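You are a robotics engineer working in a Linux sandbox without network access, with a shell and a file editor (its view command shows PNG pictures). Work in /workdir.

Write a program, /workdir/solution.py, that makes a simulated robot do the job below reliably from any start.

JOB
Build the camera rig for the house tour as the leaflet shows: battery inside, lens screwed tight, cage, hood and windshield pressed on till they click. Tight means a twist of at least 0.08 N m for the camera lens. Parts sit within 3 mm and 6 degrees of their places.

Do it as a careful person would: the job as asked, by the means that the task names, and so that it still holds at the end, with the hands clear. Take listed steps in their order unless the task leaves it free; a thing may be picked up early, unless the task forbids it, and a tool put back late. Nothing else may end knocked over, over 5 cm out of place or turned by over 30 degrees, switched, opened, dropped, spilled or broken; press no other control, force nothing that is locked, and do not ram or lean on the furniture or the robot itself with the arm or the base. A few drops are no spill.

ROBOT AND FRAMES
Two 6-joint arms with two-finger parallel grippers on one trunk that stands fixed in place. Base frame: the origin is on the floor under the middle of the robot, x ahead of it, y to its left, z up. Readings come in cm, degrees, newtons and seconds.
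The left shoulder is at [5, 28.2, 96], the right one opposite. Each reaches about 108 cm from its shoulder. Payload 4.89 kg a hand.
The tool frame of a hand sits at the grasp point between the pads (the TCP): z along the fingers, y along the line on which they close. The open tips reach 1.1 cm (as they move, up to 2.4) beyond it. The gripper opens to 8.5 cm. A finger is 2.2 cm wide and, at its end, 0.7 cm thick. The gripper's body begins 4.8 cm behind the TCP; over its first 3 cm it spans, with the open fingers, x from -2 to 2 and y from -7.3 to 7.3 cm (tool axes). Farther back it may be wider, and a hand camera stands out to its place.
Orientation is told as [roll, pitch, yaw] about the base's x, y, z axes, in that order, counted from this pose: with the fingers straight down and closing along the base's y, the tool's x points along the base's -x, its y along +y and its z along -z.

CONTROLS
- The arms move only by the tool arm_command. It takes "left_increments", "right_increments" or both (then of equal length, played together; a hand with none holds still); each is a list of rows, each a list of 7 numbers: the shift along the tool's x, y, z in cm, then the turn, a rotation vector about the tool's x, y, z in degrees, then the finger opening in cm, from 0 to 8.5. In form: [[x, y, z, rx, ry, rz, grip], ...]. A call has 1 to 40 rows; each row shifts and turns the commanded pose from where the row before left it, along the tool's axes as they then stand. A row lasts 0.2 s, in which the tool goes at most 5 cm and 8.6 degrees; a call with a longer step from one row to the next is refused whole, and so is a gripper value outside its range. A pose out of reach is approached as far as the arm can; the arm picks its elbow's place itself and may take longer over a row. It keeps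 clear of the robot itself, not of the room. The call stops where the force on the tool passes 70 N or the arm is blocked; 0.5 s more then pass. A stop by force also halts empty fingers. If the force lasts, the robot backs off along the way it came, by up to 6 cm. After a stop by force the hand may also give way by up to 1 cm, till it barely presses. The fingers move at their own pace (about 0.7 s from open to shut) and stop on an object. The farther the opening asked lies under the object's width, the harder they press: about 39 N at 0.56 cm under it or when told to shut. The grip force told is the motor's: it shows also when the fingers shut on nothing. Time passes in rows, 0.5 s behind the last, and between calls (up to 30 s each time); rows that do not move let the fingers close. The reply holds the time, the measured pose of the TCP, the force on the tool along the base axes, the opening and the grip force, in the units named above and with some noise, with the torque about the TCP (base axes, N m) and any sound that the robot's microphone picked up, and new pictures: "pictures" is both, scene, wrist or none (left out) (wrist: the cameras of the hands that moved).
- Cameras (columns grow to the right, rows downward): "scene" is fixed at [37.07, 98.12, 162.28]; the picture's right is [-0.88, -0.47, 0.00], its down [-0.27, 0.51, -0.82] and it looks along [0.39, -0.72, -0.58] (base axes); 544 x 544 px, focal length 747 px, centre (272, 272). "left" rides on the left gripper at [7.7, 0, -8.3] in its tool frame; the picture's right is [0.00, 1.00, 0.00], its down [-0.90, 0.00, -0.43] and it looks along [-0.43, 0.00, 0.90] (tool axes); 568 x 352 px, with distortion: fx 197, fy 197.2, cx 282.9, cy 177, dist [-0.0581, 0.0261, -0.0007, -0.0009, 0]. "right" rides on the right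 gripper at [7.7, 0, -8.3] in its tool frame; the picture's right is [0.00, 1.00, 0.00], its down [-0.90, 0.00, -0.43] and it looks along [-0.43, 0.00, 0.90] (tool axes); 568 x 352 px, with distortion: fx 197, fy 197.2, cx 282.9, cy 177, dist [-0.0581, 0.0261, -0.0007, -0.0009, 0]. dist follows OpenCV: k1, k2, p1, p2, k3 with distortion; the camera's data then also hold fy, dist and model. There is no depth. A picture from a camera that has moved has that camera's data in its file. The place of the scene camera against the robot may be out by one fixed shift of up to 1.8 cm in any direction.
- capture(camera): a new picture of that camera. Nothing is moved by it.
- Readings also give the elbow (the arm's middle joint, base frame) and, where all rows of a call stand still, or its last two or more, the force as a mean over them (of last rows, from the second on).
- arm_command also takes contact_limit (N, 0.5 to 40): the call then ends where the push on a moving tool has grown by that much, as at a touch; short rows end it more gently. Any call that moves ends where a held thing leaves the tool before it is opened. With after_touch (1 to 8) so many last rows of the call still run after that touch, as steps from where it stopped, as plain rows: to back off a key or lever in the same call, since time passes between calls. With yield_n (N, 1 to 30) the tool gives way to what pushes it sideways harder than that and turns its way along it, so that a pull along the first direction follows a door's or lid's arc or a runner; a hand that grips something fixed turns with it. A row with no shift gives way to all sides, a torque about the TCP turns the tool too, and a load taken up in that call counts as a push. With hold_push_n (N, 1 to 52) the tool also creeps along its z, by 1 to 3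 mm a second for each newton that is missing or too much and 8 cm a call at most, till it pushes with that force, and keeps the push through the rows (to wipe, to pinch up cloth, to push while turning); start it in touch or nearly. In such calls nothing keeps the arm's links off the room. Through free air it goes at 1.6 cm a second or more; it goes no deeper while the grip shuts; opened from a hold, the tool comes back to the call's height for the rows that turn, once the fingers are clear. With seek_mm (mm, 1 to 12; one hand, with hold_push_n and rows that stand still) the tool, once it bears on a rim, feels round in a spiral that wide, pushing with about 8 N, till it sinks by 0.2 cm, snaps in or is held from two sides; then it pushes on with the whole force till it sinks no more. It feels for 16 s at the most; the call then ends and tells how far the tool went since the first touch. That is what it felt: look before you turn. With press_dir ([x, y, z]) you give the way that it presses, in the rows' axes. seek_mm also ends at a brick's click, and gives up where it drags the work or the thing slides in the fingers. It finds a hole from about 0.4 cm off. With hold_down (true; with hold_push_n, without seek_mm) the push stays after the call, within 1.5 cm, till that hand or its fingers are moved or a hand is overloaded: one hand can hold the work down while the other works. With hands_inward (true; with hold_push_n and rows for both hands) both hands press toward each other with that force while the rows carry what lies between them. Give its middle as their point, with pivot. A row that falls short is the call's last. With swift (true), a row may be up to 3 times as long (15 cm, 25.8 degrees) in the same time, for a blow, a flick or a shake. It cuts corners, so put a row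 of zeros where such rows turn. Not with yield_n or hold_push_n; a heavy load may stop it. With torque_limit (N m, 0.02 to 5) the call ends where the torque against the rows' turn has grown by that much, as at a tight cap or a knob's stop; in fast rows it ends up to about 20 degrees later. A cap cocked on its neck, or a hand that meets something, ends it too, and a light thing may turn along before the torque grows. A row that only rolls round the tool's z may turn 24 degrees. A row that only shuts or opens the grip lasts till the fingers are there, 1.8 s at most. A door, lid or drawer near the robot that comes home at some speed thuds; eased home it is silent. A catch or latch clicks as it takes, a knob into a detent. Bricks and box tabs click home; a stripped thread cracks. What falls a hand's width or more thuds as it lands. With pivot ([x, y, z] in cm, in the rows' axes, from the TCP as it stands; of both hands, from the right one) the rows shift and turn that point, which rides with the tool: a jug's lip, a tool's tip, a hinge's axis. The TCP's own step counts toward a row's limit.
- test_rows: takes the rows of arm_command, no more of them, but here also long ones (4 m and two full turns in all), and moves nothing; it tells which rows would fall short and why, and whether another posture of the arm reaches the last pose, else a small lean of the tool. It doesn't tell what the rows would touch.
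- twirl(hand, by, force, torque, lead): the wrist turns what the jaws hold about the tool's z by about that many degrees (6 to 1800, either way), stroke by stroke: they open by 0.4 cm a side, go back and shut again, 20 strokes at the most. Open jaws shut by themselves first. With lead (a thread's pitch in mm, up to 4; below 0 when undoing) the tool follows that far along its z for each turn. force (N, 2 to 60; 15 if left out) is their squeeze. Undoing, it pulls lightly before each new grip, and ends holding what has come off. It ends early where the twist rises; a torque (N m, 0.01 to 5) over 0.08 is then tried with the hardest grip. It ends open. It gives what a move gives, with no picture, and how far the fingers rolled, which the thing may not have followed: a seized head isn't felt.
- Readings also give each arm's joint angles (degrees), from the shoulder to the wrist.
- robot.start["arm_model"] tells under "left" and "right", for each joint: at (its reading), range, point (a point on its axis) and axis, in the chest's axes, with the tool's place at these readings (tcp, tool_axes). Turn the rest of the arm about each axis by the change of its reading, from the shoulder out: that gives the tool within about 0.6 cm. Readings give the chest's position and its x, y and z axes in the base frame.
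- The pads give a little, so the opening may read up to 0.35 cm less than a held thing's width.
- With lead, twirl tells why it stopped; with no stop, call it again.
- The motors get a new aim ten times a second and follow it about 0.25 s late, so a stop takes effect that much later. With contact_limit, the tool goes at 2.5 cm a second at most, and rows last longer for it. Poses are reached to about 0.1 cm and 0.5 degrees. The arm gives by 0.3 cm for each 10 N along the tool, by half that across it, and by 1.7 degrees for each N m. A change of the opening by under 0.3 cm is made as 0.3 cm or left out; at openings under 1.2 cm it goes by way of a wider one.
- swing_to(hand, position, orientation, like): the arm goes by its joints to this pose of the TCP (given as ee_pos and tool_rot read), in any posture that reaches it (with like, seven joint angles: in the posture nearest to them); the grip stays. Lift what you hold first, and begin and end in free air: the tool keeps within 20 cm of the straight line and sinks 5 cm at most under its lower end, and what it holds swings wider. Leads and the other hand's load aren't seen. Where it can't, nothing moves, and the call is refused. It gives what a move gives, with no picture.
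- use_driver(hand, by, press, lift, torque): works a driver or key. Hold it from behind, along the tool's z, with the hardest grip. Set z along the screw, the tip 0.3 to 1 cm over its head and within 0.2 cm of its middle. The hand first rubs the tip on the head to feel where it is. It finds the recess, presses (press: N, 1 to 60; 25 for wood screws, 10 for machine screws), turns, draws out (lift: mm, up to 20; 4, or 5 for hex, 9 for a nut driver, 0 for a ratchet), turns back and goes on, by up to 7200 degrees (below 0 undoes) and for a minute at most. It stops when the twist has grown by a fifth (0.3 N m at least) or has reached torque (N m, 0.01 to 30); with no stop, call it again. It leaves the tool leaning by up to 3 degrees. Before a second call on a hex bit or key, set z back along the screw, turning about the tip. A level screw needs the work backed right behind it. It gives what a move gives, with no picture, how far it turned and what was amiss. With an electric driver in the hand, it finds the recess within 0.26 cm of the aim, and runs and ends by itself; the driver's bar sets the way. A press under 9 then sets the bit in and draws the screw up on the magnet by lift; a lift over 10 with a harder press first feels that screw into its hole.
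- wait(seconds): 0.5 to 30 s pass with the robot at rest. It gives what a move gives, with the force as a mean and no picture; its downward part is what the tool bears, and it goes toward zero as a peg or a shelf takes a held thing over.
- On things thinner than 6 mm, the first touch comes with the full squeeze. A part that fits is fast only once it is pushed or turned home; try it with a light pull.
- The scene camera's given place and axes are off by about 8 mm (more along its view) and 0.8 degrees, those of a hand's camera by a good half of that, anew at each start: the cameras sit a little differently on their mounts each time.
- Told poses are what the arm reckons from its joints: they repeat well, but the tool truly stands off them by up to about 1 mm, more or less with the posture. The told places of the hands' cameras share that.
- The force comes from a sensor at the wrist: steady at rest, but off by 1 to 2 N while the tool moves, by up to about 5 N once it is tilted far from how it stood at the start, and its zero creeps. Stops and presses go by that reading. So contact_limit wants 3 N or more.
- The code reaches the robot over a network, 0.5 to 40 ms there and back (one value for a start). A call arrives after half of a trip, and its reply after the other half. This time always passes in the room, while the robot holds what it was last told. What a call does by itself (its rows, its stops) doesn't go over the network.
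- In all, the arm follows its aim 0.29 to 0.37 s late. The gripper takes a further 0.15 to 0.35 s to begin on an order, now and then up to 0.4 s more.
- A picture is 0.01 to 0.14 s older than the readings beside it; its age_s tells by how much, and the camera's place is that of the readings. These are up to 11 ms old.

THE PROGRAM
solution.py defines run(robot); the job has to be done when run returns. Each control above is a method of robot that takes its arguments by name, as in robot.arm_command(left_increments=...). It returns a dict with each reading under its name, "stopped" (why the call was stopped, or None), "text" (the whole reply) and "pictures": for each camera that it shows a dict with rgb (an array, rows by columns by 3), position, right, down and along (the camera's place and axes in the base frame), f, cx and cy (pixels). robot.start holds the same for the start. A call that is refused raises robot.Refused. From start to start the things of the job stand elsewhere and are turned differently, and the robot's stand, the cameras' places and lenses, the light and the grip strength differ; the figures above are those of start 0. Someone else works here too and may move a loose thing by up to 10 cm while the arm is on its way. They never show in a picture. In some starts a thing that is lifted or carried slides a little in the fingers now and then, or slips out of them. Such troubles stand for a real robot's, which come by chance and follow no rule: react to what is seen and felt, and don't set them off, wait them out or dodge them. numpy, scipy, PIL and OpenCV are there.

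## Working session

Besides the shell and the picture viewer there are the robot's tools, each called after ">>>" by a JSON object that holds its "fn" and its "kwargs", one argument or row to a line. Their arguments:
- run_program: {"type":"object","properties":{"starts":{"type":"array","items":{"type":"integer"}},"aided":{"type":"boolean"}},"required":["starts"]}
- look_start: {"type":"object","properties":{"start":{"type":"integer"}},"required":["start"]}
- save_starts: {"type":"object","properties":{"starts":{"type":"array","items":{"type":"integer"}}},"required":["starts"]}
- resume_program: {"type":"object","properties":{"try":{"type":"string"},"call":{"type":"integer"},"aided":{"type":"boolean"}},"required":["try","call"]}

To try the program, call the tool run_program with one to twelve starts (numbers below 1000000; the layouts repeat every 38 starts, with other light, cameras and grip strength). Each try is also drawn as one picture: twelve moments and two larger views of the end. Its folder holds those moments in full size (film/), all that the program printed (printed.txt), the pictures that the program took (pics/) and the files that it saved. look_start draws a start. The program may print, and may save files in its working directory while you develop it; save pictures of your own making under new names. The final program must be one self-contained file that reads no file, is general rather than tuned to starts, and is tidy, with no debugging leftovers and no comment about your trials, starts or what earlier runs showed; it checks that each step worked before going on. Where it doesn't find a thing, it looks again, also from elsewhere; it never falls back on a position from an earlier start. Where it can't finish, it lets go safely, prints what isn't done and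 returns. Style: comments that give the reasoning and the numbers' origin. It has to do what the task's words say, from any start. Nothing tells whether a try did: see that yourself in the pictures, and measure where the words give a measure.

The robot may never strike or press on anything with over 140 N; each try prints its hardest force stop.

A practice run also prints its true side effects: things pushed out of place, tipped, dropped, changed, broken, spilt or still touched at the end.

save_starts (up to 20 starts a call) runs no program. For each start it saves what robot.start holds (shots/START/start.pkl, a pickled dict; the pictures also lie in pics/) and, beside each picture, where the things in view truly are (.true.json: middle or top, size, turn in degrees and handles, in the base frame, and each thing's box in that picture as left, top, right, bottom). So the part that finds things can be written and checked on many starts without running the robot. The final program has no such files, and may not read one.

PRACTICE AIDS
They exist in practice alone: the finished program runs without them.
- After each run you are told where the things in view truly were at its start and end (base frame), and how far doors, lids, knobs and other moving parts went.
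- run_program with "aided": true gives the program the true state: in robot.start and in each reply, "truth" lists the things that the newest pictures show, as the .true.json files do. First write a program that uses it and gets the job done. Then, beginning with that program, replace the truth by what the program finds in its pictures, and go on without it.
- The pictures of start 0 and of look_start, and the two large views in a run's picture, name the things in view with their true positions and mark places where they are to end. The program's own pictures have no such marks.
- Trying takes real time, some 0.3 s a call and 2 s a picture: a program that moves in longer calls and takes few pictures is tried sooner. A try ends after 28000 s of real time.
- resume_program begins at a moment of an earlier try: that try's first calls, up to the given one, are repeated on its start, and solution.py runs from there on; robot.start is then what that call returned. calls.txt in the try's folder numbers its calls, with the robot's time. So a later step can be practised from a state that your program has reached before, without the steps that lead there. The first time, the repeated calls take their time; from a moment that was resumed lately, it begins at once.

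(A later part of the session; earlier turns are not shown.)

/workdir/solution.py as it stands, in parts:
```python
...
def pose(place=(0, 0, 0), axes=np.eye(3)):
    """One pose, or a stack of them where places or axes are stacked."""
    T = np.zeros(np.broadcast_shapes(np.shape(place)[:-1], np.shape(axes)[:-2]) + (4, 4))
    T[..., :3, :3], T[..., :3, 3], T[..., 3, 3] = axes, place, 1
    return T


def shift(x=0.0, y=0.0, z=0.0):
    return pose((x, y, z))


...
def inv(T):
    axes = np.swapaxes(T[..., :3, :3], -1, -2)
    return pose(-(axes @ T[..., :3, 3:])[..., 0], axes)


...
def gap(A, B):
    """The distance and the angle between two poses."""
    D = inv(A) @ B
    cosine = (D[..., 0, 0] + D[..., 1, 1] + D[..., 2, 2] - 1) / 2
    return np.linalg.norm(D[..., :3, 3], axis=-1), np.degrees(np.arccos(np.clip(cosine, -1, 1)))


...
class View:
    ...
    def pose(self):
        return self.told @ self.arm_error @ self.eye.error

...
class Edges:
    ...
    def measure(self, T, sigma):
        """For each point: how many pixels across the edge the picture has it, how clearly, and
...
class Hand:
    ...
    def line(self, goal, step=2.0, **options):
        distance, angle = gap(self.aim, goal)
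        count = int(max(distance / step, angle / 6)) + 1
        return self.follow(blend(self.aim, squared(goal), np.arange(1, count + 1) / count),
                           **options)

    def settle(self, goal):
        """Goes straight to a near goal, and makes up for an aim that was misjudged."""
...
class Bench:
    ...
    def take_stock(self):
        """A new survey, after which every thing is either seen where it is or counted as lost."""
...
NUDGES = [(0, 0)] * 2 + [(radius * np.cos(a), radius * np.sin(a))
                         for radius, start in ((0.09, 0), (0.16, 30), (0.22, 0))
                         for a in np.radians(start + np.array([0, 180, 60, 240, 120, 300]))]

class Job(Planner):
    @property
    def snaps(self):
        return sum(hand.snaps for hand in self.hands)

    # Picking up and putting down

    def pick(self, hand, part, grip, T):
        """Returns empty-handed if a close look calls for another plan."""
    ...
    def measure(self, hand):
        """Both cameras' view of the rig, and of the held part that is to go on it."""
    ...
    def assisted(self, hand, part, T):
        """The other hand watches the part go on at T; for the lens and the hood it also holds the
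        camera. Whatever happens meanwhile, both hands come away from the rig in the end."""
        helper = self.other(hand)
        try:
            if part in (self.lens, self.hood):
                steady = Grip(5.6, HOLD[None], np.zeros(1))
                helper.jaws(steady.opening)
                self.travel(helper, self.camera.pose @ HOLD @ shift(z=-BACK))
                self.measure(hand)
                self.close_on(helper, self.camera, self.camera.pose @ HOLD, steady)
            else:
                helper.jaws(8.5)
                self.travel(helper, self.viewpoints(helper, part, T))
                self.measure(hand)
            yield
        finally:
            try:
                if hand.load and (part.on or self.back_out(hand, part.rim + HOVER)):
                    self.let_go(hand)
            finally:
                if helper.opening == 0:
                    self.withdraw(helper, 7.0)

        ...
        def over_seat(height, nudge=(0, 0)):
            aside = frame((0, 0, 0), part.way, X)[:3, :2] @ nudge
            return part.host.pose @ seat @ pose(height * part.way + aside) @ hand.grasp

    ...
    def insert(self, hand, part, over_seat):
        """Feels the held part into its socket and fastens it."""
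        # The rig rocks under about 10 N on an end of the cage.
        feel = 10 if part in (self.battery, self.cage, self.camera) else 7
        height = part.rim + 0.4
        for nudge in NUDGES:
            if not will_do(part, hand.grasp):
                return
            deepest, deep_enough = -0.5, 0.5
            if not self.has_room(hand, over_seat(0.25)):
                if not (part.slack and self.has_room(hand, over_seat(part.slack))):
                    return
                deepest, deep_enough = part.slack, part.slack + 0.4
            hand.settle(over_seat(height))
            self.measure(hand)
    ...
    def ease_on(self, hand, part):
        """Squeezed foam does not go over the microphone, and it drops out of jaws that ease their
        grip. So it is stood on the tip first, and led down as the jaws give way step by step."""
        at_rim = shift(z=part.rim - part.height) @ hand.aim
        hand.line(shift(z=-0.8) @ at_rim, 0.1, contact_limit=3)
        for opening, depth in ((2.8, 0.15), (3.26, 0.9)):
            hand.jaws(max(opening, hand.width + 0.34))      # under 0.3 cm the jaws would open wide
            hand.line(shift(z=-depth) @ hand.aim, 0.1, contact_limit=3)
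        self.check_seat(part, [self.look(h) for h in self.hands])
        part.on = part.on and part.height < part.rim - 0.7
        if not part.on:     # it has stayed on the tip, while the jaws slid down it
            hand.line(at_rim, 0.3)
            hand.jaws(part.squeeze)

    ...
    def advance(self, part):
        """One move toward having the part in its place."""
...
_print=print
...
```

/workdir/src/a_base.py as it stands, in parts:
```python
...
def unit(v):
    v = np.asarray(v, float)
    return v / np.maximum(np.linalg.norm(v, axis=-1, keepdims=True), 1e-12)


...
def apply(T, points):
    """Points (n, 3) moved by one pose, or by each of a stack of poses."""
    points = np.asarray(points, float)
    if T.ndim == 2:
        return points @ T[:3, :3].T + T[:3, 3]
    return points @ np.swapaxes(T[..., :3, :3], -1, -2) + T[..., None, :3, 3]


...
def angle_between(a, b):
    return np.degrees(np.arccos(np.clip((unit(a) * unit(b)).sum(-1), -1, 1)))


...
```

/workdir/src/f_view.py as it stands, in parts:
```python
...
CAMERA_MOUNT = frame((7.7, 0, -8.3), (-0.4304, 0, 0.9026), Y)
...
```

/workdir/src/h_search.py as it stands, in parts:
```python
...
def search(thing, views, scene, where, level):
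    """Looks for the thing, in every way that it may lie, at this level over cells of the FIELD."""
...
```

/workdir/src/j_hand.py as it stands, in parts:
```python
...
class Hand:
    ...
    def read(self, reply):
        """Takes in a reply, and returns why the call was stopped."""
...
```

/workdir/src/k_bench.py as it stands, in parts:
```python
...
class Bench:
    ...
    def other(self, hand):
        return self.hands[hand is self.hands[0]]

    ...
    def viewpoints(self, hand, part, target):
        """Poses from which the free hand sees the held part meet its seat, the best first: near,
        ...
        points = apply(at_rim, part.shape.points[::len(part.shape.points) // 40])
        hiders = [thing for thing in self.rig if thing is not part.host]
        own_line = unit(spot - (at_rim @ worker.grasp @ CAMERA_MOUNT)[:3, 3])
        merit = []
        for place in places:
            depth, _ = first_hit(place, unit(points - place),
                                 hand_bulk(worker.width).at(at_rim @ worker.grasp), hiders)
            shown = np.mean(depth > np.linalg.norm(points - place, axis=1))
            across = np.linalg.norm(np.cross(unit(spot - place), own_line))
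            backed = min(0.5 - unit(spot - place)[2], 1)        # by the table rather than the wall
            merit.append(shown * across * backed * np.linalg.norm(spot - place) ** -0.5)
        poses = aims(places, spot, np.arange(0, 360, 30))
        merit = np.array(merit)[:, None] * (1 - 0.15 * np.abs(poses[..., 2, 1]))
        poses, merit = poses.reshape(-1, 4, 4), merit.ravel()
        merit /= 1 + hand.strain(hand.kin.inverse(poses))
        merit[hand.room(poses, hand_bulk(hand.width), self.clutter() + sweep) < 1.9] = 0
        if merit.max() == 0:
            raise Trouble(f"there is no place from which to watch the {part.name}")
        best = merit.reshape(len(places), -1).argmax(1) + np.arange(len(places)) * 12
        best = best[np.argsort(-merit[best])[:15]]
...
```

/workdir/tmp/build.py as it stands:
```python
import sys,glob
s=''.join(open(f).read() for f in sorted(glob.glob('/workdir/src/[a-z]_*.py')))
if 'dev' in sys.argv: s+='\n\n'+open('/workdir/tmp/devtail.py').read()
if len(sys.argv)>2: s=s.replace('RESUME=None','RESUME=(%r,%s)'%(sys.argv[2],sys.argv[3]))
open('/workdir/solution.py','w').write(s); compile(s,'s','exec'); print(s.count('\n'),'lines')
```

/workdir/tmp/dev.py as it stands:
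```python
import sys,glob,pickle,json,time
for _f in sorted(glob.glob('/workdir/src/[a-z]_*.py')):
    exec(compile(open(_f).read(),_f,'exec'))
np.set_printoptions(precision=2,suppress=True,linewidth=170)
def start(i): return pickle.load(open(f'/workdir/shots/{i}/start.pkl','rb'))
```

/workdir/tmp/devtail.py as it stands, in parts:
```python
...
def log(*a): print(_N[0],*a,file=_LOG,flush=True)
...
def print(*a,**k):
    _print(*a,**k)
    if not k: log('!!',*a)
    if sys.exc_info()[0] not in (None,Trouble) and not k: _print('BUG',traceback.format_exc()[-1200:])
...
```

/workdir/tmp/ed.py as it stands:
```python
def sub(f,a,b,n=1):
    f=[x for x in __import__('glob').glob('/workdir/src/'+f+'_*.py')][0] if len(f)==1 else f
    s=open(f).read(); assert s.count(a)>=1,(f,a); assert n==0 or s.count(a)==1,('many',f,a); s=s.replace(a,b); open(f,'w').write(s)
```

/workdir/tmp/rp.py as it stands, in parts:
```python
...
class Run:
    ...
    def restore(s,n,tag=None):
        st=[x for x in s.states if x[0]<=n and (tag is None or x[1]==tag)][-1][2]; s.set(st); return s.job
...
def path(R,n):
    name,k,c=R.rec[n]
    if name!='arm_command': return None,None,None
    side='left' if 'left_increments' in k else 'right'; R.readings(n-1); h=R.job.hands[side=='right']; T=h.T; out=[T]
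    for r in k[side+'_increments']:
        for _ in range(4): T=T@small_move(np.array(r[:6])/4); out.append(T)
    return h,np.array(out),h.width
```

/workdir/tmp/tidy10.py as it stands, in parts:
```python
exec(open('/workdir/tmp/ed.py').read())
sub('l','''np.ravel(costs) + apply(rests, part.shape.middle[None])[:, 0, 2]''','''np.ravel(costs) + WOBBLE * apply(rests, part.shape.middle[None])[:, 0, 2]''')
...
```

View /workdir/tmp/a.png

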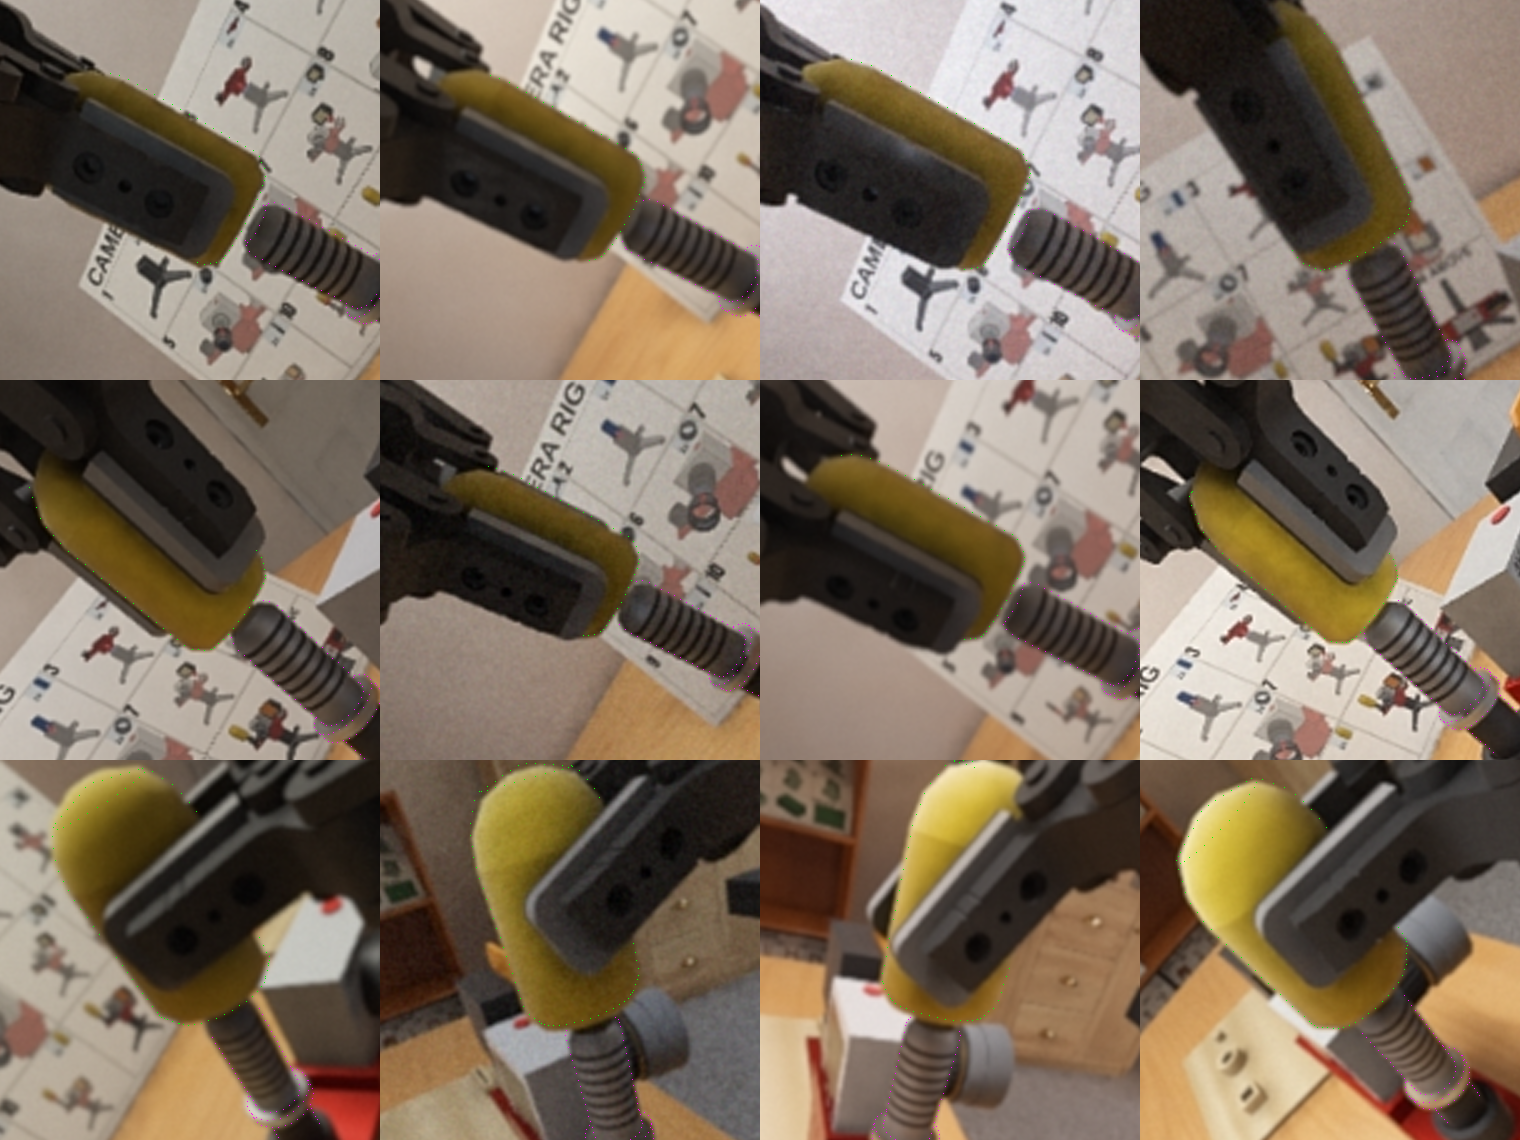

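```bash
cd /workdir && cat > /tmp/e2.py <<'E'
exec(open('/workdir/tmp/ed.py').read())
sub('k','''            across = np.linalg.norm(np.cross(unit(spot - place), own_line))
''','''            across = np.linalg.norm(np.cross(unit(spot - place), own_line))
            if part.squeeze:        # only its flank shows how the foam has swung between the pads
                across *= (unit(spot - place) @ path[0, :3, 1]) ** 2
''')
E
python /tmp/e2.py; python tmp/build.py dev; cat > tmp/t96.py <<'E'
exec(open('/workdir/tmp/rp.py').read())
import re
for d in sorted(glob.glob('/workdir/runs/0[56]*')):
    try: L=open(d+'/log.txt').read().split('\n')
    except Exception as e: continue
    k=[i for i,l in enumerate(L) if re.search('plan windshield .* held final',l)]
    if not k: continue
    loads=[l for l in L[k[0]:] if ' load ' in l and 'rel' in l]
    if len(loads)<2: continue
    R=Run(d.split('/')[-1]); n=int(loads[0].split()[0]); J=R.restore(n)
    h=[h for h in J.hands if h.load][0]; W=h.load; o=J.other(h); o.width=8.5
    T=W.home
    P=J.viewpoints(o,W,T); spot=apply(T,3.9*Z)
    ln=unit(spot-(P@CAMERA_MOUNT)[:,:3,3]); y=(T@h.grasp)[:3,1]
    print(d.split('/')[-1],h.side[0],'lean %.0f'%angle_between(h.T[:3,2],-Z),'y',y,'best',np.abs(ln@y)[:6],ln[0],'%.0f'%np.linalg.norm(spot-(P@CAMERA_MOUNT)[0,:3,3]))
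E
python tmp/t96.py | cut -c1-200
```

```text
2754 lines
050_start93 r lean 15 y [-0.98  0.2   0.  ] best [0.87 0.95 0.86 0.86 0.87 0.95] [ 0.81 -0.41 -0.42] 14
050_start94 r lean 16 y [-0.26  0.97 -0.  ] best [0.92 0.73 0.92 0.75 0.73 0.89] [-0.03 -0.96 -0.29] 14
051_start124 r lean 0 y [ 0.13  0.99 -0.  ] best [0.87 0.95 0.87 0.89 0.95 0.89] [-0.55 -0.8  -0.22] 14
051_start89 l lean 75 y [-0.5   0.86  0.01] best [0.74 0.9  0.48 0.5 ] [-0.    0.86 -0.51] 19
051_start90 r lean 0 y [ 0.97  0.25 -0.  ] best [0.98 0.98 0.88 0.91 0.88 0.91] [ 0.95  0.22 -0.21] 14
051_start91 r lean 15 y [-0.69  0.72 -0.  ] best [0.96 0.91 0.91 0.96 0.89 0.74] [ 0.75 -0.62 -0.25] 14
051_start95 l lean 75 y [0.48 0.87 0.01] best [0.89 0.9  0.92 0.98 0.76 0.74] [ 0.48  0.76 -0.45] 19
051_start96 r lean 15 y [-0.08  1.   -0.  ] best [0.95 0.82 0.95 0.82 0.96 0.96] [-0.03 -0.96 -0.29] 14
052_start101 l lean 0 y [-0.96  0.29 -0.01] best [0.93 0.93 0.85 0.89 0.89 0.81] [ 0.94 -0.12 -0.31] 14
052_start103 r lean 15 y [-0.55  0.83  0.  ] best [0.94 0.95 0.93 0.95 0.94 0.93] [ 0.47 -0.81 -0.35] 14
052_start104 r lean 90 y [ 0.18  0.98 -0.  ] best [0.9  0.95 0.9  0.82 0.95 0.83] [-0.35 -0.85 -0.39] 19
052_start97 r lean 15 y [ 1.    0.03 -0.  ] best [0.94 0.96 0.94 0.79 0.96 0.85] [ 0.94 -0.12 -0.31] 14
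052_start99 r lean 0 y [ 0.72  0.7  -0.  ] best [0.96 0.96 0.96 0.84 0.88 0.84] [-0.55 -0.8  -0.22] 14
053_start105 l lean 0 y [-0.46  0.89 -0.  ] best [0.81 0.82 0.74 0.54 0.54 0.74] [-0.44  0.69 -0.58] 19
053_start106 r lean 30 y [-0.98  0.22  0.  ] best [0.88 0.95 0.88 0.95 0.86 0.86] [ 0.81 -0.41 -0.42] 14
053_start107 r lean 0 y [ 1.   -0.02  0.  ] best [0.95 0.94 0.95 0.94 0.87 0.76] [ 0.95  0.22 -0.21] 14
053_start108 r lean 0 y [-0.39 -0.92 -0.  ] best [0.96 0.96 0.89 0.92 0.92 0.69] [-0.55 -0.8  -0.22] 14
053_start109 r lean 1 y [0.74 0.67 0.  ] best [0.95 0.96 0.95 0.85 0.88 0.83] [-0.55 -0.8  -0.22] 14
053_start138 r lean 60 y [-0.79  0.61  0.  ] best [0.9  0.84 0.97 0.97 0.84 0.87] [ 0.81 -0.41 -0.42] 14
054_start111 r lean 60 y [-0.2   0.98  0.  ] best [0.89 0.89 0.93 0.77 0.93 0.77] [ 0.16 -0.87 -0.46] 14
054_start113 r lean 0 y [ 1. -0. -0.] best [0.95 0.95 0.94 0.94 0.75 0.87] [ 0.95  0.22 -0.21] 14
054_start114 r lean 0 y [ 0.99 -0.16 -0.  ] best [0.91 0.95 0.95 0.91 0.84 0.84] [ 0.95  0.22 -0.21] 14
054_start115 r lean 0 y [-1.    0.01  0.  ] best [0.95 0.94 0.95 0.94 0.75 0.75] [ 0.95  0.22 -0.21] 14
054_start116 r lean 0 y [ 1.   -0.04 -0.  ] best [0.94 0.95 0.94 0.95 0.77 0.87] [ 0.95  0.22 -0.21] 14
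054_start135 r lean 75 y [-0.48  0.88  0.  ] best [0.82 0.84 0.94 0.84 0.82 0.94] [ 0.58 -0.62 -0.53] 14
058_start139 l lean 1 y [ 0.7  -0.72  0.  ] best [0.74 0.74 0.86 0.96 0.86 0.69] [ 0.94 -0.12 -0.31] 14
058_start140 r lean 15 y [-0.69  0.73 -0.  ] best [0.96 0.91 0.96 0.91 0.89 0.75] [ 0.75 -0.62 -0.25] 14
058_start142 r lean 60 y [ 0.02  1.   -0.  ] best [0.81 0.96 0.86 0.81 0.96 0.87] [-0.14 -0.81 -0.57] 14
058_start143 l lean 0 y [-0.75  0.67 -0.  ] best [0.78 0.78 0.88 0.85 0.88 0.85] [ 0.94 -0.12 -0.31] 14
059_start141 r lean 74 y [ 0.24  0.97 -0.01] best [0.82 0.91 0.82 0.91 0.94 0.94] [-0.14 -0.81 -0.57] 14
060_start144 r lean 30 y [-0.03  1.    0.  ] best [0.84 0.96 0.96 0.84 0.81 0.81] [-0.35 -0.85 -0.39] 14
060_start145 r lean 0 y [ 0.98 -0.2   0.  ] best [0.89 0.95 0.95 0.85 0.89 0.83] [ 0.95  0.22 -0.21] 14
060_start146 r lean 0 y [-0.97  0.26  0.  ] best [0.88 0.88 0.87 0.94 0.94 0.89] [ 0.75 -0.62 -0.25] 14
060_start147 r lean 0 y [-0.72  0.7   0.  ] best [0.97 0.97 0.9  0.87 0.9  0.76] [ 0.75 -0.62 -0.25] 14
060_start148 r lean 60 y [-0.29  0.96 -0.01] best [0.88 0.88 0.9  0.73 0.9  0.91] [ 0.16 -0.87 -0.46] 14
060_start9 r lean 15 y [-0.96  0.3  -0.  ] best [0.89 0.9  0.93 0.9  0.89 0.74] [ 0.81 -0.41 -0.42] 14
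061_start144 r lean 30 y [-0.04  1.    0.01] best [0.96 0.84 0.96 0.84 0.81 0.81] [-0.03 -0.96 -0.29] 14
062_start149 r lean 60 y [ 0.04  1.   -0.  ] best [0.86 0.82 0.96 0.86 0.96 0.82] [-0.35 -0.85 -0.39] 14
062_start150 l lean 60 y [ 0.27  0.96 -0.  ] best [0.83 0.83 0.94 0.89 0.79 0.74] [-0.    0.86 -0.51] 14
062_start151 r lean 0 y [-0.97  0.23  0.  ] best [0.87 0.94 0.94 0.87 0.88 0.88] [ 0.75 -0.62 -0.25] 14
062_start152 r lean 0 y [ 0.8  0.6 -0. ] best [0.89 0.92 0.95 0.92 0.91 0.79] [ 0.95  0.22 -0.21] 19
062_start153 r lean 0 y [-1.    0.01  0.  ] best [0.94 0.95 0.95 0.76 0.94 0.81] [ 0.94 -0.12 -0.31] 14
062_start154 r lean 0 y [ 0.97 -0.24 -0.  ] best [0.88 0.94 0.87 0.88 0.94 0.87] [ 0.95  0.22 -0.21] 14
064_start153 r lean 90 y [-0.  1. -0.] best [0.87 0.96 0.87 0.81 0.81 0.96] [ 0.16 -0.87 -0.46] 19
065_start155 r lean 30 y [-0.75  0.67 -0.  ] best [0.97 0.84 0.97 0.89 0.84 0.88] [ 0.75 -0.62 -0.25] 14
065_start156 r lean 30 y [-0.7   0.71  0.01] best [0.97 0.91 0.91 0.97 0.85 0.88] [ 0.75 -0.62 -0.25] 14
065_start157 r lean 74 y [-0.23  0.97 -0.  ] best [0.89 0.89 0.92 0.89 0.92 0.89] [ 0.16 -0.87 -0.46] 19
065_start158 l lean 1 y [-0.7   0.72 -0.  ] best [0.96 0.74 0.74 0.85 0.86 0.85] [ 0.75 -0.62 -0.25] 19
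065_start160 r lean 15 y [-0.57  0.82  0.  ] best [0.93 0.94 0.93 0.94 0.93 0.93] [ 0.47 -0.81 -0.35] 14
066_start159 l lean 0 y [ 0.86  0.5  -0.  ] best [0.93 0.94 0.93 0.94 0.92 0.76] [ 0.68  0.69 -0.27] 14
067_start159 l lean 0 y [-1.    0.05  0.  ] best [0.94 0.95 0.94 0.95 0.87 0.87] [ 0.95  0.22 -0.21] 14
068_start161 r lean 15 y [-0.95  0.3  -0.  ] best [0.9  0.93 0.89 0.9  0.93 0.89] [ 0.75 -0.62 -0.25] 14
068_start162 r lean 1 y [ 0.97 -0.26 -0.  ] best [0.87 0.94 0.94 0.88 0.87 0.88] [ 0.95  0.22 -0.21] 14
068_start163 r lean 75 y [-0.51  0.86  0.  ] best [0.83 0.94 0.83 0.94 0.83 0.91] [ 0.58 -0.62 -0.53] 14
068_start164 r lean 15 y [-0.96  0.29  0.  ] best [0.89 0.89 0.94 0.89 0.94 0.89] [ 0.75 -0.62 -0.25] 14
068_start165 r lean 75 y [-0.51  0.86  0.  ] best [0.83 0.94 0.83 0.84 0.84 0.77] [ 0.58 -0.62 -0.53] 14
068_start166 r lean 0 y [ 0.85  0.53 -0.01] best [0.93 0.93 0.89 0.94 0.89 0.92] [ 0.95  0.22 -0.21] 14
```

```bash
cd /workdir && cat > /tmp/e3.py <<'E'
exec(open('/workdir/tmp/ed.py').read())
sub('m','''        height = part.rim + 0.4
        for nudge in NUDGES:
''','''        height, nudges = part.rim + 0.4, iter(NUDGES)
        for _ in NUDGES:
''')
sub('m','''            self.measure(hand)
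            hand.settle(over_seat(height, nudge))
''','''            grasp = hand.grasp
            self.measure(hand)
            if np.greater(gap(grasp, hand.grasp), (0.5, 4)).any():      # it has slid in the jaws
                continue
            nudge = next(nudges)
            hand.settle(over_seat(height, nudge))
''')
sub('m','''        hand.line(shift(z=-0.8) @ at_rim, 0.1, contact_limit=3)
        for opening''','''        hand.line(shift(z=-0.8) @ at_rim, 0.1, contact_limit=3)
        self.measure(hand)
        off = inv(part.home) @ part.pose
        if np.linalg.norm(off[:2, 3]) > FOAM_OFF or angle_between(off[:3, 2], Z) > 4:
            return      # it would topple: the tip's chamfer guides it from 0.25 cm off at the most
        for opening''')
sub('m','''class Job(Planner):''','''FOAM_OFF = 0.18
class Job(Planner):''')
E
python /tmp/e3.py; cat tmp/build.py; grep -n "plan windshield" runs/068_start164/log.txt | head -2
cat > tmp/exp_foam.py <<'E'
OFFS=[0,0.15,-0.15,0.25,-0.25,0,0.35,-0.35]
FOAM_OFF=9
def _run(robot):
    job=Job(robot); job.take_stock(); W=job.parts[-1]; k=[0]
    f=Job.ease_on
    def ease(s,hand,part):
        x=hand.T[:3,0]; x=unit(np.cross(hand.T[:3,1],Z))
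        o=OFFS[k[0]] if k[0]<len(OFFS) else 0; k[0]+=1
        log('TRIAL',o); hand.settle(pose(o*x)@hand.aim)
        f(s,hand,part); log('RESULT',o,part.on,'%.2f'%part.height if part.pose is not None else None)
    Job.ease_on=ease
    bad=0
    while k[0]<len(OFFS) and bad<5:
        try:
            if W.on: W.on=False
            job.advance(W)
        except Trouble as why:
            print('T',why); bad+=1
            job.take_stock()
E
python tmp/build.py dev 068_start164 347; cat tmp/exp_foam.py >> solution.py
```

```text
import sys,glob
s=''.join(open(f).read() for f in sorted(glob.glob('/workdir/src/[a-z]_*.py')))
if 'dev' in sys.argv: s+='\n\n'+open('/workdir/tmp/devtail.py').read()
if len(sys.argv)>2: s=s.replace('RESUME=None','RESUME=(%r,%s)'%(sys.argv[2],sys.argv[3]))
open('/workdir/solution.py','w').write(s); compile(s,'s','exec'); print(s.count('\n'),'lines')
113:348 plan windshield right w3.4 lean 15 final 910s
116:360 plan windshield right held final 930s
2763 lines
```

>>> {"fn": "resume_program", "kwargs": {
  "try": "068_start164",
  "call": 347
}}

```text
start 164: the program ran to its end; ended at 1432 s after 256 calls; force stops 0; side effects: rig shield is still touched; picture: runs/069_start164/film.png
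truly, at the start (base frame, cm): tripod grip middle [78.3, 3.3, 79.0], turned 79.0 degrees; battery pack middle [99.1, 43.9, 77.9], turned 2.0 degrees; video camera middle [70.7, 32.7, 75.8], turned 2.0 degrees; video light middle [93.5, -12.5, 78.0], turned 59.0 degrees; light filter middle [77.4, -29.1, 77.4], turned -91.0 degrees; microphone middle [85.3, -33.6, 78.8], turned -162.0 degrees; camera cage middle [86.1, 33.0, 77.4], turned 67.0 degrees; camera lens middle [95.3, -19.1, 76.3], turned -169.0 degrees; lens hood middle [83.7, -17.1, 75.8], turned 63.0 degrees; foam windshield middle [101.3, -28.9, 76.9], turned 78.0 degrees; parts board middle [87.5, 36.7, 75.0], turned -96.0 degrees; parts board middle [84.7, -21.8, 75.2], turned -91.0 degrees
truly, at the end (base frame, cm): tripod grip middle [79.7, 0.9, 79.0], turned -90.0 degrees; video camera middle [77.4, 0.9, 89.0], turned -90.0 degrees; video light middle [77.3, -6.0, 89.4], turned -90.0 degrees; light filter middle [76.3, -5.9, 91.4], turned -90.0 degrees; microphone middle [76.5, 52.0, 86.3], turned -161.0 degrees; camera cage middle [77.6, 0.9, 85.4], turned -90.0 degrees; camera lens middle [74.6, 0.9, 89.6], turned -90.0 degrees; lens hood middle [72.6, 1.0, 89.6], turned -90.0 degrees; foam windshield middle [73.6, 50.6, 87.3], turned 94.0 degrees; parts board middle [84.7, -21.8, 75.2], turned -91.0 degrees; parts board middle [87.5, 36.7, 75.0], turned -96.0 degrees; leaflet middle [114.8, -0.4, 87.3], turned -83.0 degrees
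truly, parts that move: green mailer left front ear turns from 90 (shut) to 0 (open) degrees: -0 at the start, -0 to -0 on the way, -0 at the end; green mailer front wall turns from 90 (shut) to 0 (open) degrees: 0 at the start, 0 to 0 on the way, 0 at the end; green mailer left outer wall turns from 90 (shut) to 0 (open) degrees: -0 at the start, -0 to -0 on the way, -0 at the end; green mailer right front ear turns from 90 (shut) to 0 (open) degrees: -0 at the start, -0 to -0 on the way, -0 at the end; green mailer left inner wall turns from 90 (shut) to 0 (open) degrees: 0 at the start, 0 to 0 on the way, 0 at the end
T the windshield and the microphone are not seen clearly
T the left hand has met something on its way
T there is no place from which to watch the windshield
T there is no place from which to watch the windshield
T the left hand has met something on its way
calls 256 1426s cpu 108s 369 MB
```

```bash
cd /workdir && grep -v "SEATED [bchlf]" runs/069_start164/log.txt | cut -c1-220
```

```text
55  SEATED microphone [ 0.05 -0.01 -0.04 -0.07  0.08 -0.  ] 0.80 g0.9 [ 0.04 -0.06 -0.06 -0.49  0.18 -0.  ] 0.79 g0.9
55 plan windshield right w3.4 lean 15 final 815s
59  confirm [ 0.01  0.05  0.06 -0.07 -0.13  2.55] 0.71
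63  closed windshield 2.4
64 plan windshield right held final 839s
68  load [-0.    0.08  0.04  0.06 -0.41 -0.11] 0.78 host [ 0.01 -0.03 -0.07 -0.02 -0.01  0.1 ] 0.85 rel [ 0.01 -0.02  7.02  0.09 -0.21 -0.  ]
71  load [-0.02  0.01 -0.04  0.04 -0.07 -0.04] 0.77 host [ 0.01 -0.02 -0.07 -0.01 -0.01  0.13] 0.84 rel [ 0.03 -0.02  4.29  0.15 -0.28 -0.  ]
72 TRIAL 0
74    > arm_command r {'contact_limit': 3} [0.5, -0.2, 1.4] ['stopped in row 11 (right hand']
74   at [ 0.03 -0.03  3.65  0.15 -0.28  0.  ]
76  load [-0.01  0.01 -0.   -0.2   0.25 -0.02] 0.76 host [-0.   -0.05 -0.06 -0.01  0.    0.09] 0.80 rel [ 0.02 -0.02  3.64 -0.03 -0.04  0.  ]
78   at [ 0.   -0.03  3.57 -0.03 -0.04  0.  ]
80   at [ 0.06  0.02  2.52 -0.17  0.44  0.  ]
82  SEATED windshield [ 0.02 -0.02  0.01 -0.01 -0.03  0.  ] 0.67 g1.2 [ 0.05 -0.03  0.07 -0.   -1.01 -0.  ] 0.78 g1.1
82 RESULT 0 True 0.07
86  SEATED windshield [ 0.03 -0.06  0.01 -0.01 -0.01  0.  ] 0.78 g1.2 [ 0.03 -0.07  0.05  0.05 -0.19  0.  ] 0.79 g1.2
86 plan windshield left w3.4 lean 0 final 894s
94  confirm [ 0.08 -0.05 -0.02 -0.12 -0.11  0.98] 0.8
98  closed windshield 2.43
99 plan windshield left held final 918s
108  load [-0.14  0.03  0.06  0.38  0.31  0.19] 0.77 host [ 0.11 -0.03  0.06 -0.01 -0.01  0.02] 0.27 rel [-0.01 -0.04  6.89  0.22 -0.22  0.  ]
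109 !! T the windshield and the microphone are not seen clearly
110  load [-0.   -0.   -0.08 -0.47  0.85 -0.01] 0.76
136  UNSEATED microphone [-0.    0.   -0.01  0.01  0.01  0.  ] 0.13 g-2.0 [ 0.23 -0.11  2.33 -1.71  0.43  0.  ] 0.21 g-1.7
136 find microphone 0.60 [83.97 69.64 77.27] [0.11 0.98 0.16]
136 plan windshield left held ('rest', array([72.5, 50.5, 74. ]), array([0., 0., 1.])) 1036s
138    > arm_command l {'contact_limit': 10} [-0.1, 0.0, -1.5] ['stopped in row 33 (left hand']
139    > arm_command l {'contact_limit': 10} [-0.4, -0.4, -1.4] ['left hand out of reach, approached as far as the arm can: row 17 (row 17: joint 6 at its end (1 is at the shoulder); short by 0.3 cm and 6.0 degrees)']
139 !! T the left hand has met something on its way
140  load [ -0.46  -0.24   2.1    9.65 -17.46   0.11] 0.51
160 plan windshield left held ('rest', array([75.1 , 22.7 , 75.69]), array([0.71, 0.71, 0.  ])) 1145s
164  load [ 0.01  0.   -0.    0.06 -0.1   0.  ] 0.58
166    > arm_command l {'contact_limit': 3.5} [-1.6, -0.2, -2.4] ['stopped in row 13 (left hand']
169 plan windshield left w3.4 lean 0 final 1186s
172  confirm [ 0.43 -0.33 -0.45 -6.5  -5.7   0.06] 0.41
172 plan windshield left w3.4 lean 1 final 1190s
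174  confirm [-0.38 -0.2  -0.2  -3.55  4.48  1.04] 0.47
174 plan windshield left w3.4 lean 9 final 1192s
176  confirm [ 0.02 -0.09  0.35 -1.83 -1.07  0.19] 0.48
180  closed windshield 2.48
181 plan windshield left held final 1200s
184 !! T there is no place from which to watch the windshield
185  load [ -0.03  -0.03   0.1  -16.09  16.11  -0.03] 0.56
205 plan windshield left held final 1269s
209 !! T there is no place from which to watch the windshield
210  load [-0.43 -0.43 -1.66 -2.07  2.07 -0.  ] 0.68
229 plan windshield left held ('rest', array([72.5, 50.5, 74. ]), array([0., 0., 1.])) 1348s
233    > arm_command l {'contact_limit': 10} [-0.8, 0.7, -0.8] ['stopped in row 14 (left hand']
234 !! T the left hand has met something on its way
235  load [ -1.27  -1.28  -1.43 -20.72  20.75  -0.04] 0.65
256 !! calls 256 1426s cpu 108s 369 MB
```

```bash
cd /workdir && cat > tmp/exp_foam.py <<'E'
FOAM_OFF=9
def _run(robot):
    job=Job(robot); W=job.parts[-1]
    f=Job.ease_on
    def ease(s,hand,part):
        x=unit(np.cross(hand.T[:3,1],Z)); y=hand.T[:3,1]
        hand.settle(pose(OFF[0]*x+OFF[1]*y)@hand.aim)
        f(s,hand,part); _print('RESULT',OFF,part.on,'%.2f'%part.height if part.pose is not None else None); part.on=True; hand.load=None
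        _print(''.join(open('log.txt').readlines()[-9:])); raise KeyError
    Job.ease_on=ease
    try:
        for _ in range(3): job.advance(W)
    except KeyError: pass
E
cat > tmp/xf.sh <<'E'
cd /workdir; python tmp/build.py dev 068_start164 347 >/dev/null; echo "OFF=($1,$2)" >> solution.py; cat tmp/exp_foam.py >> solution.py
E
bash tmp/xf.sh 0.17 0
```

```text
(no output)
```

>>> {"fn": "resume_program", "kwargs": {
  "try": "068_start164",
  "call": 347
}}

```text
start 164: the program ran to its end; ended at 944 s after 32 calls; force stops 0; side effects: none; picture: runs/070_start164/film.png
truly, at the start (base frame, cm): tripod grip middle [78.3, 3.3, 79.0], turned 79.0 degrees; battery pack middle [99.1, 43.9, 77.9], turned 2.0 degrees; video camera middle [70.7, 32.7, 75.8], turned 2.0 degrees; video light middle [93.5, -12.5, 78.0], turned 59.0 degrees; light filter middle [77.4, -29.1, 77.4], turned -91.0 degrees; microphone middle [85.3, -33.6, 78.8], turned -162.0 degrees; camera cage middle [86.1, 33.0, 77.4], turned 67.0 degrees; camera lens middle [95.3, -19.1, 76.3], turned -169.0 degrees; lens hood middle [83.7, -17.1, 75.8], turned 63.0 degrees; foam windshield middle [101.3, -28.9, 76.9], turned 78.0 degrees; parts board middle [87.5, 36.7, 75.0], turned -96.0 degrees; parts board middle [84.7, -21.8, 75.2], turned -91.0 degrees
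truly, at the end (base frame, cm): tripod grip middle [79.7, 0.9, 79.0], turned -90.0 degrees; video camera middle [77.4, 0.9, 89.0], turned -90.0 degrees; video light middle [77.3, -6.0, 89.4], turned -90.0 degrees; light filter middle [76.3, -5.9, 91.4], turned -90.0 degrees; microphone middle [77.7, 7.6, 90.3], turned -80.0 degrees; camera cage middle [77.6, 0.9, 85.4], turned -90.0 degrees; camera lens middle [74.6, 0.9, 89.6], turned -90.0 degrees; lens hood middle [72.6, 1.0, 89.6], turned -90.0 degrees; foam windshield middle [80.3, 18.4, 75.7], turned 149.0 degrees; parts board middle [87.5, 36.7, 75.0], turned -96.0 degrees; parts board middle [84.7, -21.8, 75.2], turned -91.0 degrees; leaflet middle [114.8, -0.4, 87.3], turned -83.0 degrees
Traceback (most recent call last):
  File "solution.py", line 2761, in run
    else: _run(Rec(robot))
          ~~~~^^^^^^^^^^^^
  File "solution.py", line 2776, in _run
    for _ in range(3): job.advance(W)
                       ~~~~~~~~~~~^^^
  File "solution.py", line 2699, in g
    r=f(s,*a,**k)
  File "solution.py", line 2630, in advance
    self.mount(hand, part, end)
    ~~~~~~~~~~^^^^^^^^^^^^^^^^^
  File "solution.py", line 2449, in mount
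    self.insert(hand, part, over_seat)
    ~~~~~~~~~~~^^^^^^^^^^^^^^^^^^^^^^^
  File "solution.py", line 2484, in insert
    self.ease_on(hand, part)
    ~~~~~~~~~~~~^^^^^^^^^^^^
  File "solution.py", line 2772, in ease
    f(s,hand,part); _print('RESULT',OFF,part.on,'%.2f'%part.height if part.pose is not None else None); part.on=True; hand.load=None
    ~^^^^^^^^^^^^^
  File "solution.py", line 2516, in ease_on
    hand.jaws(part.squeeze)
    ~~~~~~~~~^^^^^^^^^^^^^^
  File "solution.py", line 1583, in jaws
    self.follow(self.aim[None])
    ~~~~~~~~~~~^^^^^^^^^^^^^^^^
  File "solution.py", line 1516, in follow
    stopped = self.rows(poses[first:first + 40], **options)
  File "solution.py", line 1507, in rows
    self.lose()
    ~~~~~~~~~^^
  File "solution.py", line 1397, in lose
    raise Trouble(f"the {part.name} has slipped out of the {self.side} hand")
<run_path>.Trouble: the windshield has slipped out of the right hand

calls 32 69s cpu 12s 207 MB
```

```bash
bash /workdir/tmp/xf.sh -0.17 0
```

```text
(no output)
```

>>> {"fn": "resume_program", "kwargs": {
  "try": "068_start164",
  "call": 347
}}

```text
start 164: the program ran to its end; ended at 937 s after 28 calls; force stops 0; side effects: rig shield is still touched; picture: runs/071_start164/film.png
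truly, at the start (base frame, cm): tripod grip middle [78.3, 3.3, 79.0], turned 79.0 degrees; battery pack middle [99.1, 43.9, 77.9], turned 2.0 degrees; video camera middle [70.7, 32.7, 75.8], turned 2.0 degrees; video light middle [93.5, -12.5, 78.0], turned 59.0 degrees; light filter middle [77.4, -29.1, 77.4], turned -91.0 degrees; microphone middle [85.3, -33.6, 78.8], turned -162.0 degrees; camera cage middle [86.1, 33.0, 77.4], turned 67.0 degrees; camera lens middle [95.3, -19.1, 76.3], turned -169.0 degrees; lens hood middle [83.7, -17.1, 75.8], turned 63.0 degrees; foam windshield middle [101.3, -28.9, 76.9], turned 78.0 degrees; parts board middle [87.5, 36.7, 75.0], turned -96.0 degrees; parts board middle [84.7, -21.8, 75.2], turned -91.0 degrees
truly, at the end (base frame, cm): tripod grip middle [79.7, 0.9, 79.0], turned -90.0 degrees; video camera middle [77.4, 0.9, 89.0], turned -90.0 degrees; video light middle [77.3, -6.0, 89.4], turned -90.0 degrees; light filter middle [76.3, -5.9, 91.4], turned -90.0 degrees; microphone middle [77.7, 7.6, 90.3], turned -80.0 degrees; camera cage middle [77.6, 0.9, 85.4], turned -90.0 degrees; camera lens middle [74.6, 0.9, 89.6], turned -90.0 degrees; lens hood middle [72.6, 1.0, 89.6], turned -90.0 degrees; foam windshield middle [77.7, 7.6, 93.4], turned 152.0 degrees; parts board middle [87.5, 36.7, 75.0], turned -96.0 degrees; parts board middle [84.7, -21.8, 75.2], turned -91.0 degrees; leaflet middle [114.8, -0.4, 87.3], turned -83.0 degrees
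RESULT (-0.17, 0) True 0.02
10 plan windshield right held final 18s
14  load [ 0.08 -0.02  0.13  0.22 -0.47 -0.06] 0.81 host [ 0.01 -0.01 -0.07  0.01 -0.    0.11] 0.80 rel [ 0.18 -0.05  7.05  0.01 -0.13  0.  ]
17  load [-0.03 -0.06 -0.01 -0.78  0.77 -0.07] 0.75 host [ 0.01 -0.02 -0.07 -0.   -0.    0.11] 0.81 rel [-0.01 -0.05  4.3  -0.71  0.55  0.  ]
20    > arm_command r {'contact_limit': 3} [0.6, 0.3, 1.4] ['stopped in row 10 (right hand']
20   at [-0.11 -0.12  3.68 -0.15 -0.05  0.  ]
22  load [ 0.01  0.06 -0.01  0.38 -0.61 -0.09] 0.76 host [ 0.01 -0.04 -0.06  0.01 -0.    0.08] 0.78 rel [-0.09 -0.06  3.66  0.23 -0.66  0.  ]
24   at [-0.11 -0.05  3.59  0.23 -0.66  0.  ]
26   at [-0.09 -0.04  2.61  0.23 -0.66  0.  ]
28  SEATED windshield [ 0.02 -0.01  0.02 -0.04  0.    0.  ] 0.72 g1.2 [ 0.03 -0.01  0.12  0.15 -0.42 -0.  ] 0.73 g1.2

calls 28 59s cpu 12s 209 MB
```

```bash
bash /workdir/tmp/xf.sh 0 0.17
```

```text
(no output)
```

>>> {"fn": "resume_program", "kwargs": {
  "try": "068_start164",
  "call": 347
}}

```text
start 164: the program ran to its end; ended at 936 s after 28 calls; force stops 0; side effects: rig shield is still touched; picture: runs/072_start164/film.png
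truly, at the start (base frame, cm): tripod grip middle [78.3, 3.3, 79.0], turned 79.0 degrees; battery pack middle [99.1, 43.9, 77.9], turned 2.0 degrees; video camera middle [70.7, 32.7, 75.8], turned 2.0 degrees; video light middle [93.5, -12.5, 78.0], turned 59.0 degrees; light filter middle [77.4, -29.1, 77.4], turned -91.0 degrees; microphone middle [85.3, -33.6, 78.8], turned -162.0 degrees; camera cage middle [86.1, 33.0, 77.4], turned 67.0 degrees; camera lens middle [95.3, -19.1, 76.3], turned -169.0 degrees; lens hood middle [83.7, -17.1, 75.8], turned 63.0 degrees; foam windshield middle [101.3, -28.9, 76.9], turned 78.0 degrees; parts board middle [87.5, 36.7, 75.0], turned -96.0 degrees; parts board middle [84.7, -21.8, 75.2], turned -91.0 degrees
truly, at the end (base frame, cm): tripod grip middle [79.7, 0.9, 79.0], turned -90.0 degrees; video camera middle [77.4, 0.9, 89.0], turned -90.0 degrees; video light middle [77.3, -6.0, 89.4], turned -90.0 degrees; light filter middle [76.3, -5.9, 91.4], turned -90.0 degrees; microphone middle [77.6, 7.7, 90.3], turned -80.0 degrees; camera cage middle [77.6, 0.9, 85.4], turned -90.0 degrees; camera lens middle [74.6, 0.9, 89.6], turned -90.0 degrees; lens hood middle [72.6, 1.0, 89.6], turned -90.0 degrees; foam windshield middle [77.5, 7.7, 93.6], turned 145.0 degrees; parts board middle [87.5, 36.7, 75.0], turned -96.0 degrees; parts board middle [84.7, -21.8, 75.2], turned -91.0 degrees; leaflet middle [114.8, -0.4, 87.3], turned -83.0 degrees
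RESULT (0, 0.17) True 0.30
10 plan windshield right held final 18s
14  load [ 0.09 -0.05  0.07 -0.4  -0.77  0.09] 0.81 host [ 0.01 -0.01 -0.08  0.01 -0.    0.08] 0.81 rel [ 0.15 -0.06  6.97 -0.51 -0.6   0.  ]
17  load [-0.06 -0.01  0.05 -0.    0.35 -0.17] 0.76 host [ 0.01 -0.03 -0.07 -0.   -0.01  0.09] 0.82 rel [-0.03 -0.03  4.35 -0.2   0.39 -0.  ]
20    > arm_command r {'contact_limit': 3} [0.7, -0.4, 1.7] ['stopped in row 11 (right hand']
20   at [-0.04  0.11  3.67 -0.    0.04  0.  ]
22  load [ 0.02 -0.    0.01 -0.03  0.1  -0.13] 0.76 host [ 0.05  0.04 -0.06  0.   -0.   -0.03] 0.81 rel [-0.01  0.03  3.66 -0.03  0.13 -0.  ]
24   at [-0.03  0.03  3.58 -0.03  0.13  0.  ]
26   at [-0.03  0.1   2.55 -0.03  0.13  0.  ]
28  SEATED windshield [-0.01  0.01  0.02  0.02  0.02  0.  ] 0.51 g1.0 [ 0.05 -0.    0.3  -0.32 -2.54  0.  ] 0.76 g1.3

calls 28 55s cpu 12s 207 MB
```

```bash
bash /workdir/tmp/xf.sh -0.3 0
```

```text
(no output)
```

>>> {"fn": "resume_program", "kwargs": {
  "try": "068_start164",
  "call": 347
}}

```text
start 164: the program ran to its end; ended at 943 s after 31 calls; force stops 0; side effects: none; picture: runs/073_start164/film.png
truly, at the start (base frame, cm): tripod grip middle [78.3, 3.3, 79.0], turned 79.0 degrees; battery pack middle [99.1, 43.9, 77.9], turned 2.0 degrees; video camera middle [70.7, 32.7, 75.8], turned 2.0 degrees; video light middle [93.5, -12.5, 78.0], turned 59.0 degrees; light filter middle [77.4, -29.1, 77.4], turned -91.0 degrees; microphone middle [85.3, -33.6, 78.8], turned -162.0 degrees; camera cage middle [86.1, 33.0, 77.4], turned 67.0 degrees; camera lens middle [95.3, -19.1, 76.3], turned -169.0 degrees; lens hood middle [83.7, -17.1, 75.8], turned 63.0 degrees; foam windshield middle [101.3, -28.9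, 76.9], turned 78.0 degrees; parts board middle [87.5, 36.7, 75.0], turned -96.0 degrees; parts board middle [84.7, -21.8, 75.2], turned -91.0 degrees
truly, at the end (base frame, cm): tripod grip middle [79.7, 0.9, 79.0], turned -90.0 degrees; video camera middle [77.4, 0.9, 89.0], turned -90.0 degrees; video light middle [77.3, -6.0, 89.4], turned -90.0 degrees; light filter middle [76.3, -5.9, 91.4], turned -90.0 degrees; microphone middle [77.7, 7.6, 90.3], turned -80.0 degrees; camera cage middle [77.6, 0.9, 85.4], turned -90.0 degrees; camera lens middle [74.6, 0.9, 89.6], turned -90.0 degrees; lens hood middle [72.6, 1.0, 89.6], turned -90.0 degrees; foam windshield middle [76.2, 4.3, 93.4], turned 157.0 degrees; parts board middle [87.5, 36.7, 75.0], turned -96.0 degrees; parts board middle [84.7, -21.8, 75.2], turned -91.0 degrees; leaflet middle [114.8, -0.4, 87.3], turned -83.0 degrees
Traceback (most recent call last):
  File "solution.py", line 2761, in run
    else: _run(Rec(robot))
          ~~~~^^^^^^^^^^^^
  File "solution.py", line 2776, in _run
    for _ in range(3): job.advance(W)
                       ~~~~~~~~~~~^^^
  File "solution.py", line 2699, in g
    r=f(s,*a,**k)
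  File "solution.py", line 2630, in advance
    self.mount(hand, part, end)
    ~~~~~~~~~~^^^^^^^^^^^^^^^^^
  File "solution.py", line 2449, in mount
    self.insert(hand, part, over_seat)
    ~~~~~~~~~~~^^^^^^^^^^^^^^^^^^^^^^^
  File "solution.py", line 2484, in insert
    self.ease_on(hand, part)
    ~~~~~~~~~~~~^^^^^^^^^^^^
  File "solution.py", line 2772, in ease
    f(s,hand,part); _print('RESULT',OFF,part.on,'%.2f'%part.height if part.pose is not None else None); part.on=True; hand.load=None
    ~^^^^^^^^^^^^^
  File "solution.py", line 2516, in ease_on
    hand.jaws(part.squeeze)
    ~~~~~~~~~^^^^^^^^^^^^^^
  File "solution.py", line 1583, in jaws
    self.follow(self.aim[None])
    ~~~~~~~~~~~^^^^^^^^^^^^^^^^
  File "solution.py", line 1516, in follow
    stopped = self.rows(poses[first:first + 40], **options)
  File "solution.py", line 1507, in rows
    self.lose()
    ~~~~~~~~~^^
  File "solution.py", line 1397, in lose
    raise Trouble(f"the {part.name} has slipped out of the {self.side} hand")
<run_path>.Trouble: the windshield has slipped out of the right hand

calls 31 55s cpu 11s 206 MB
```

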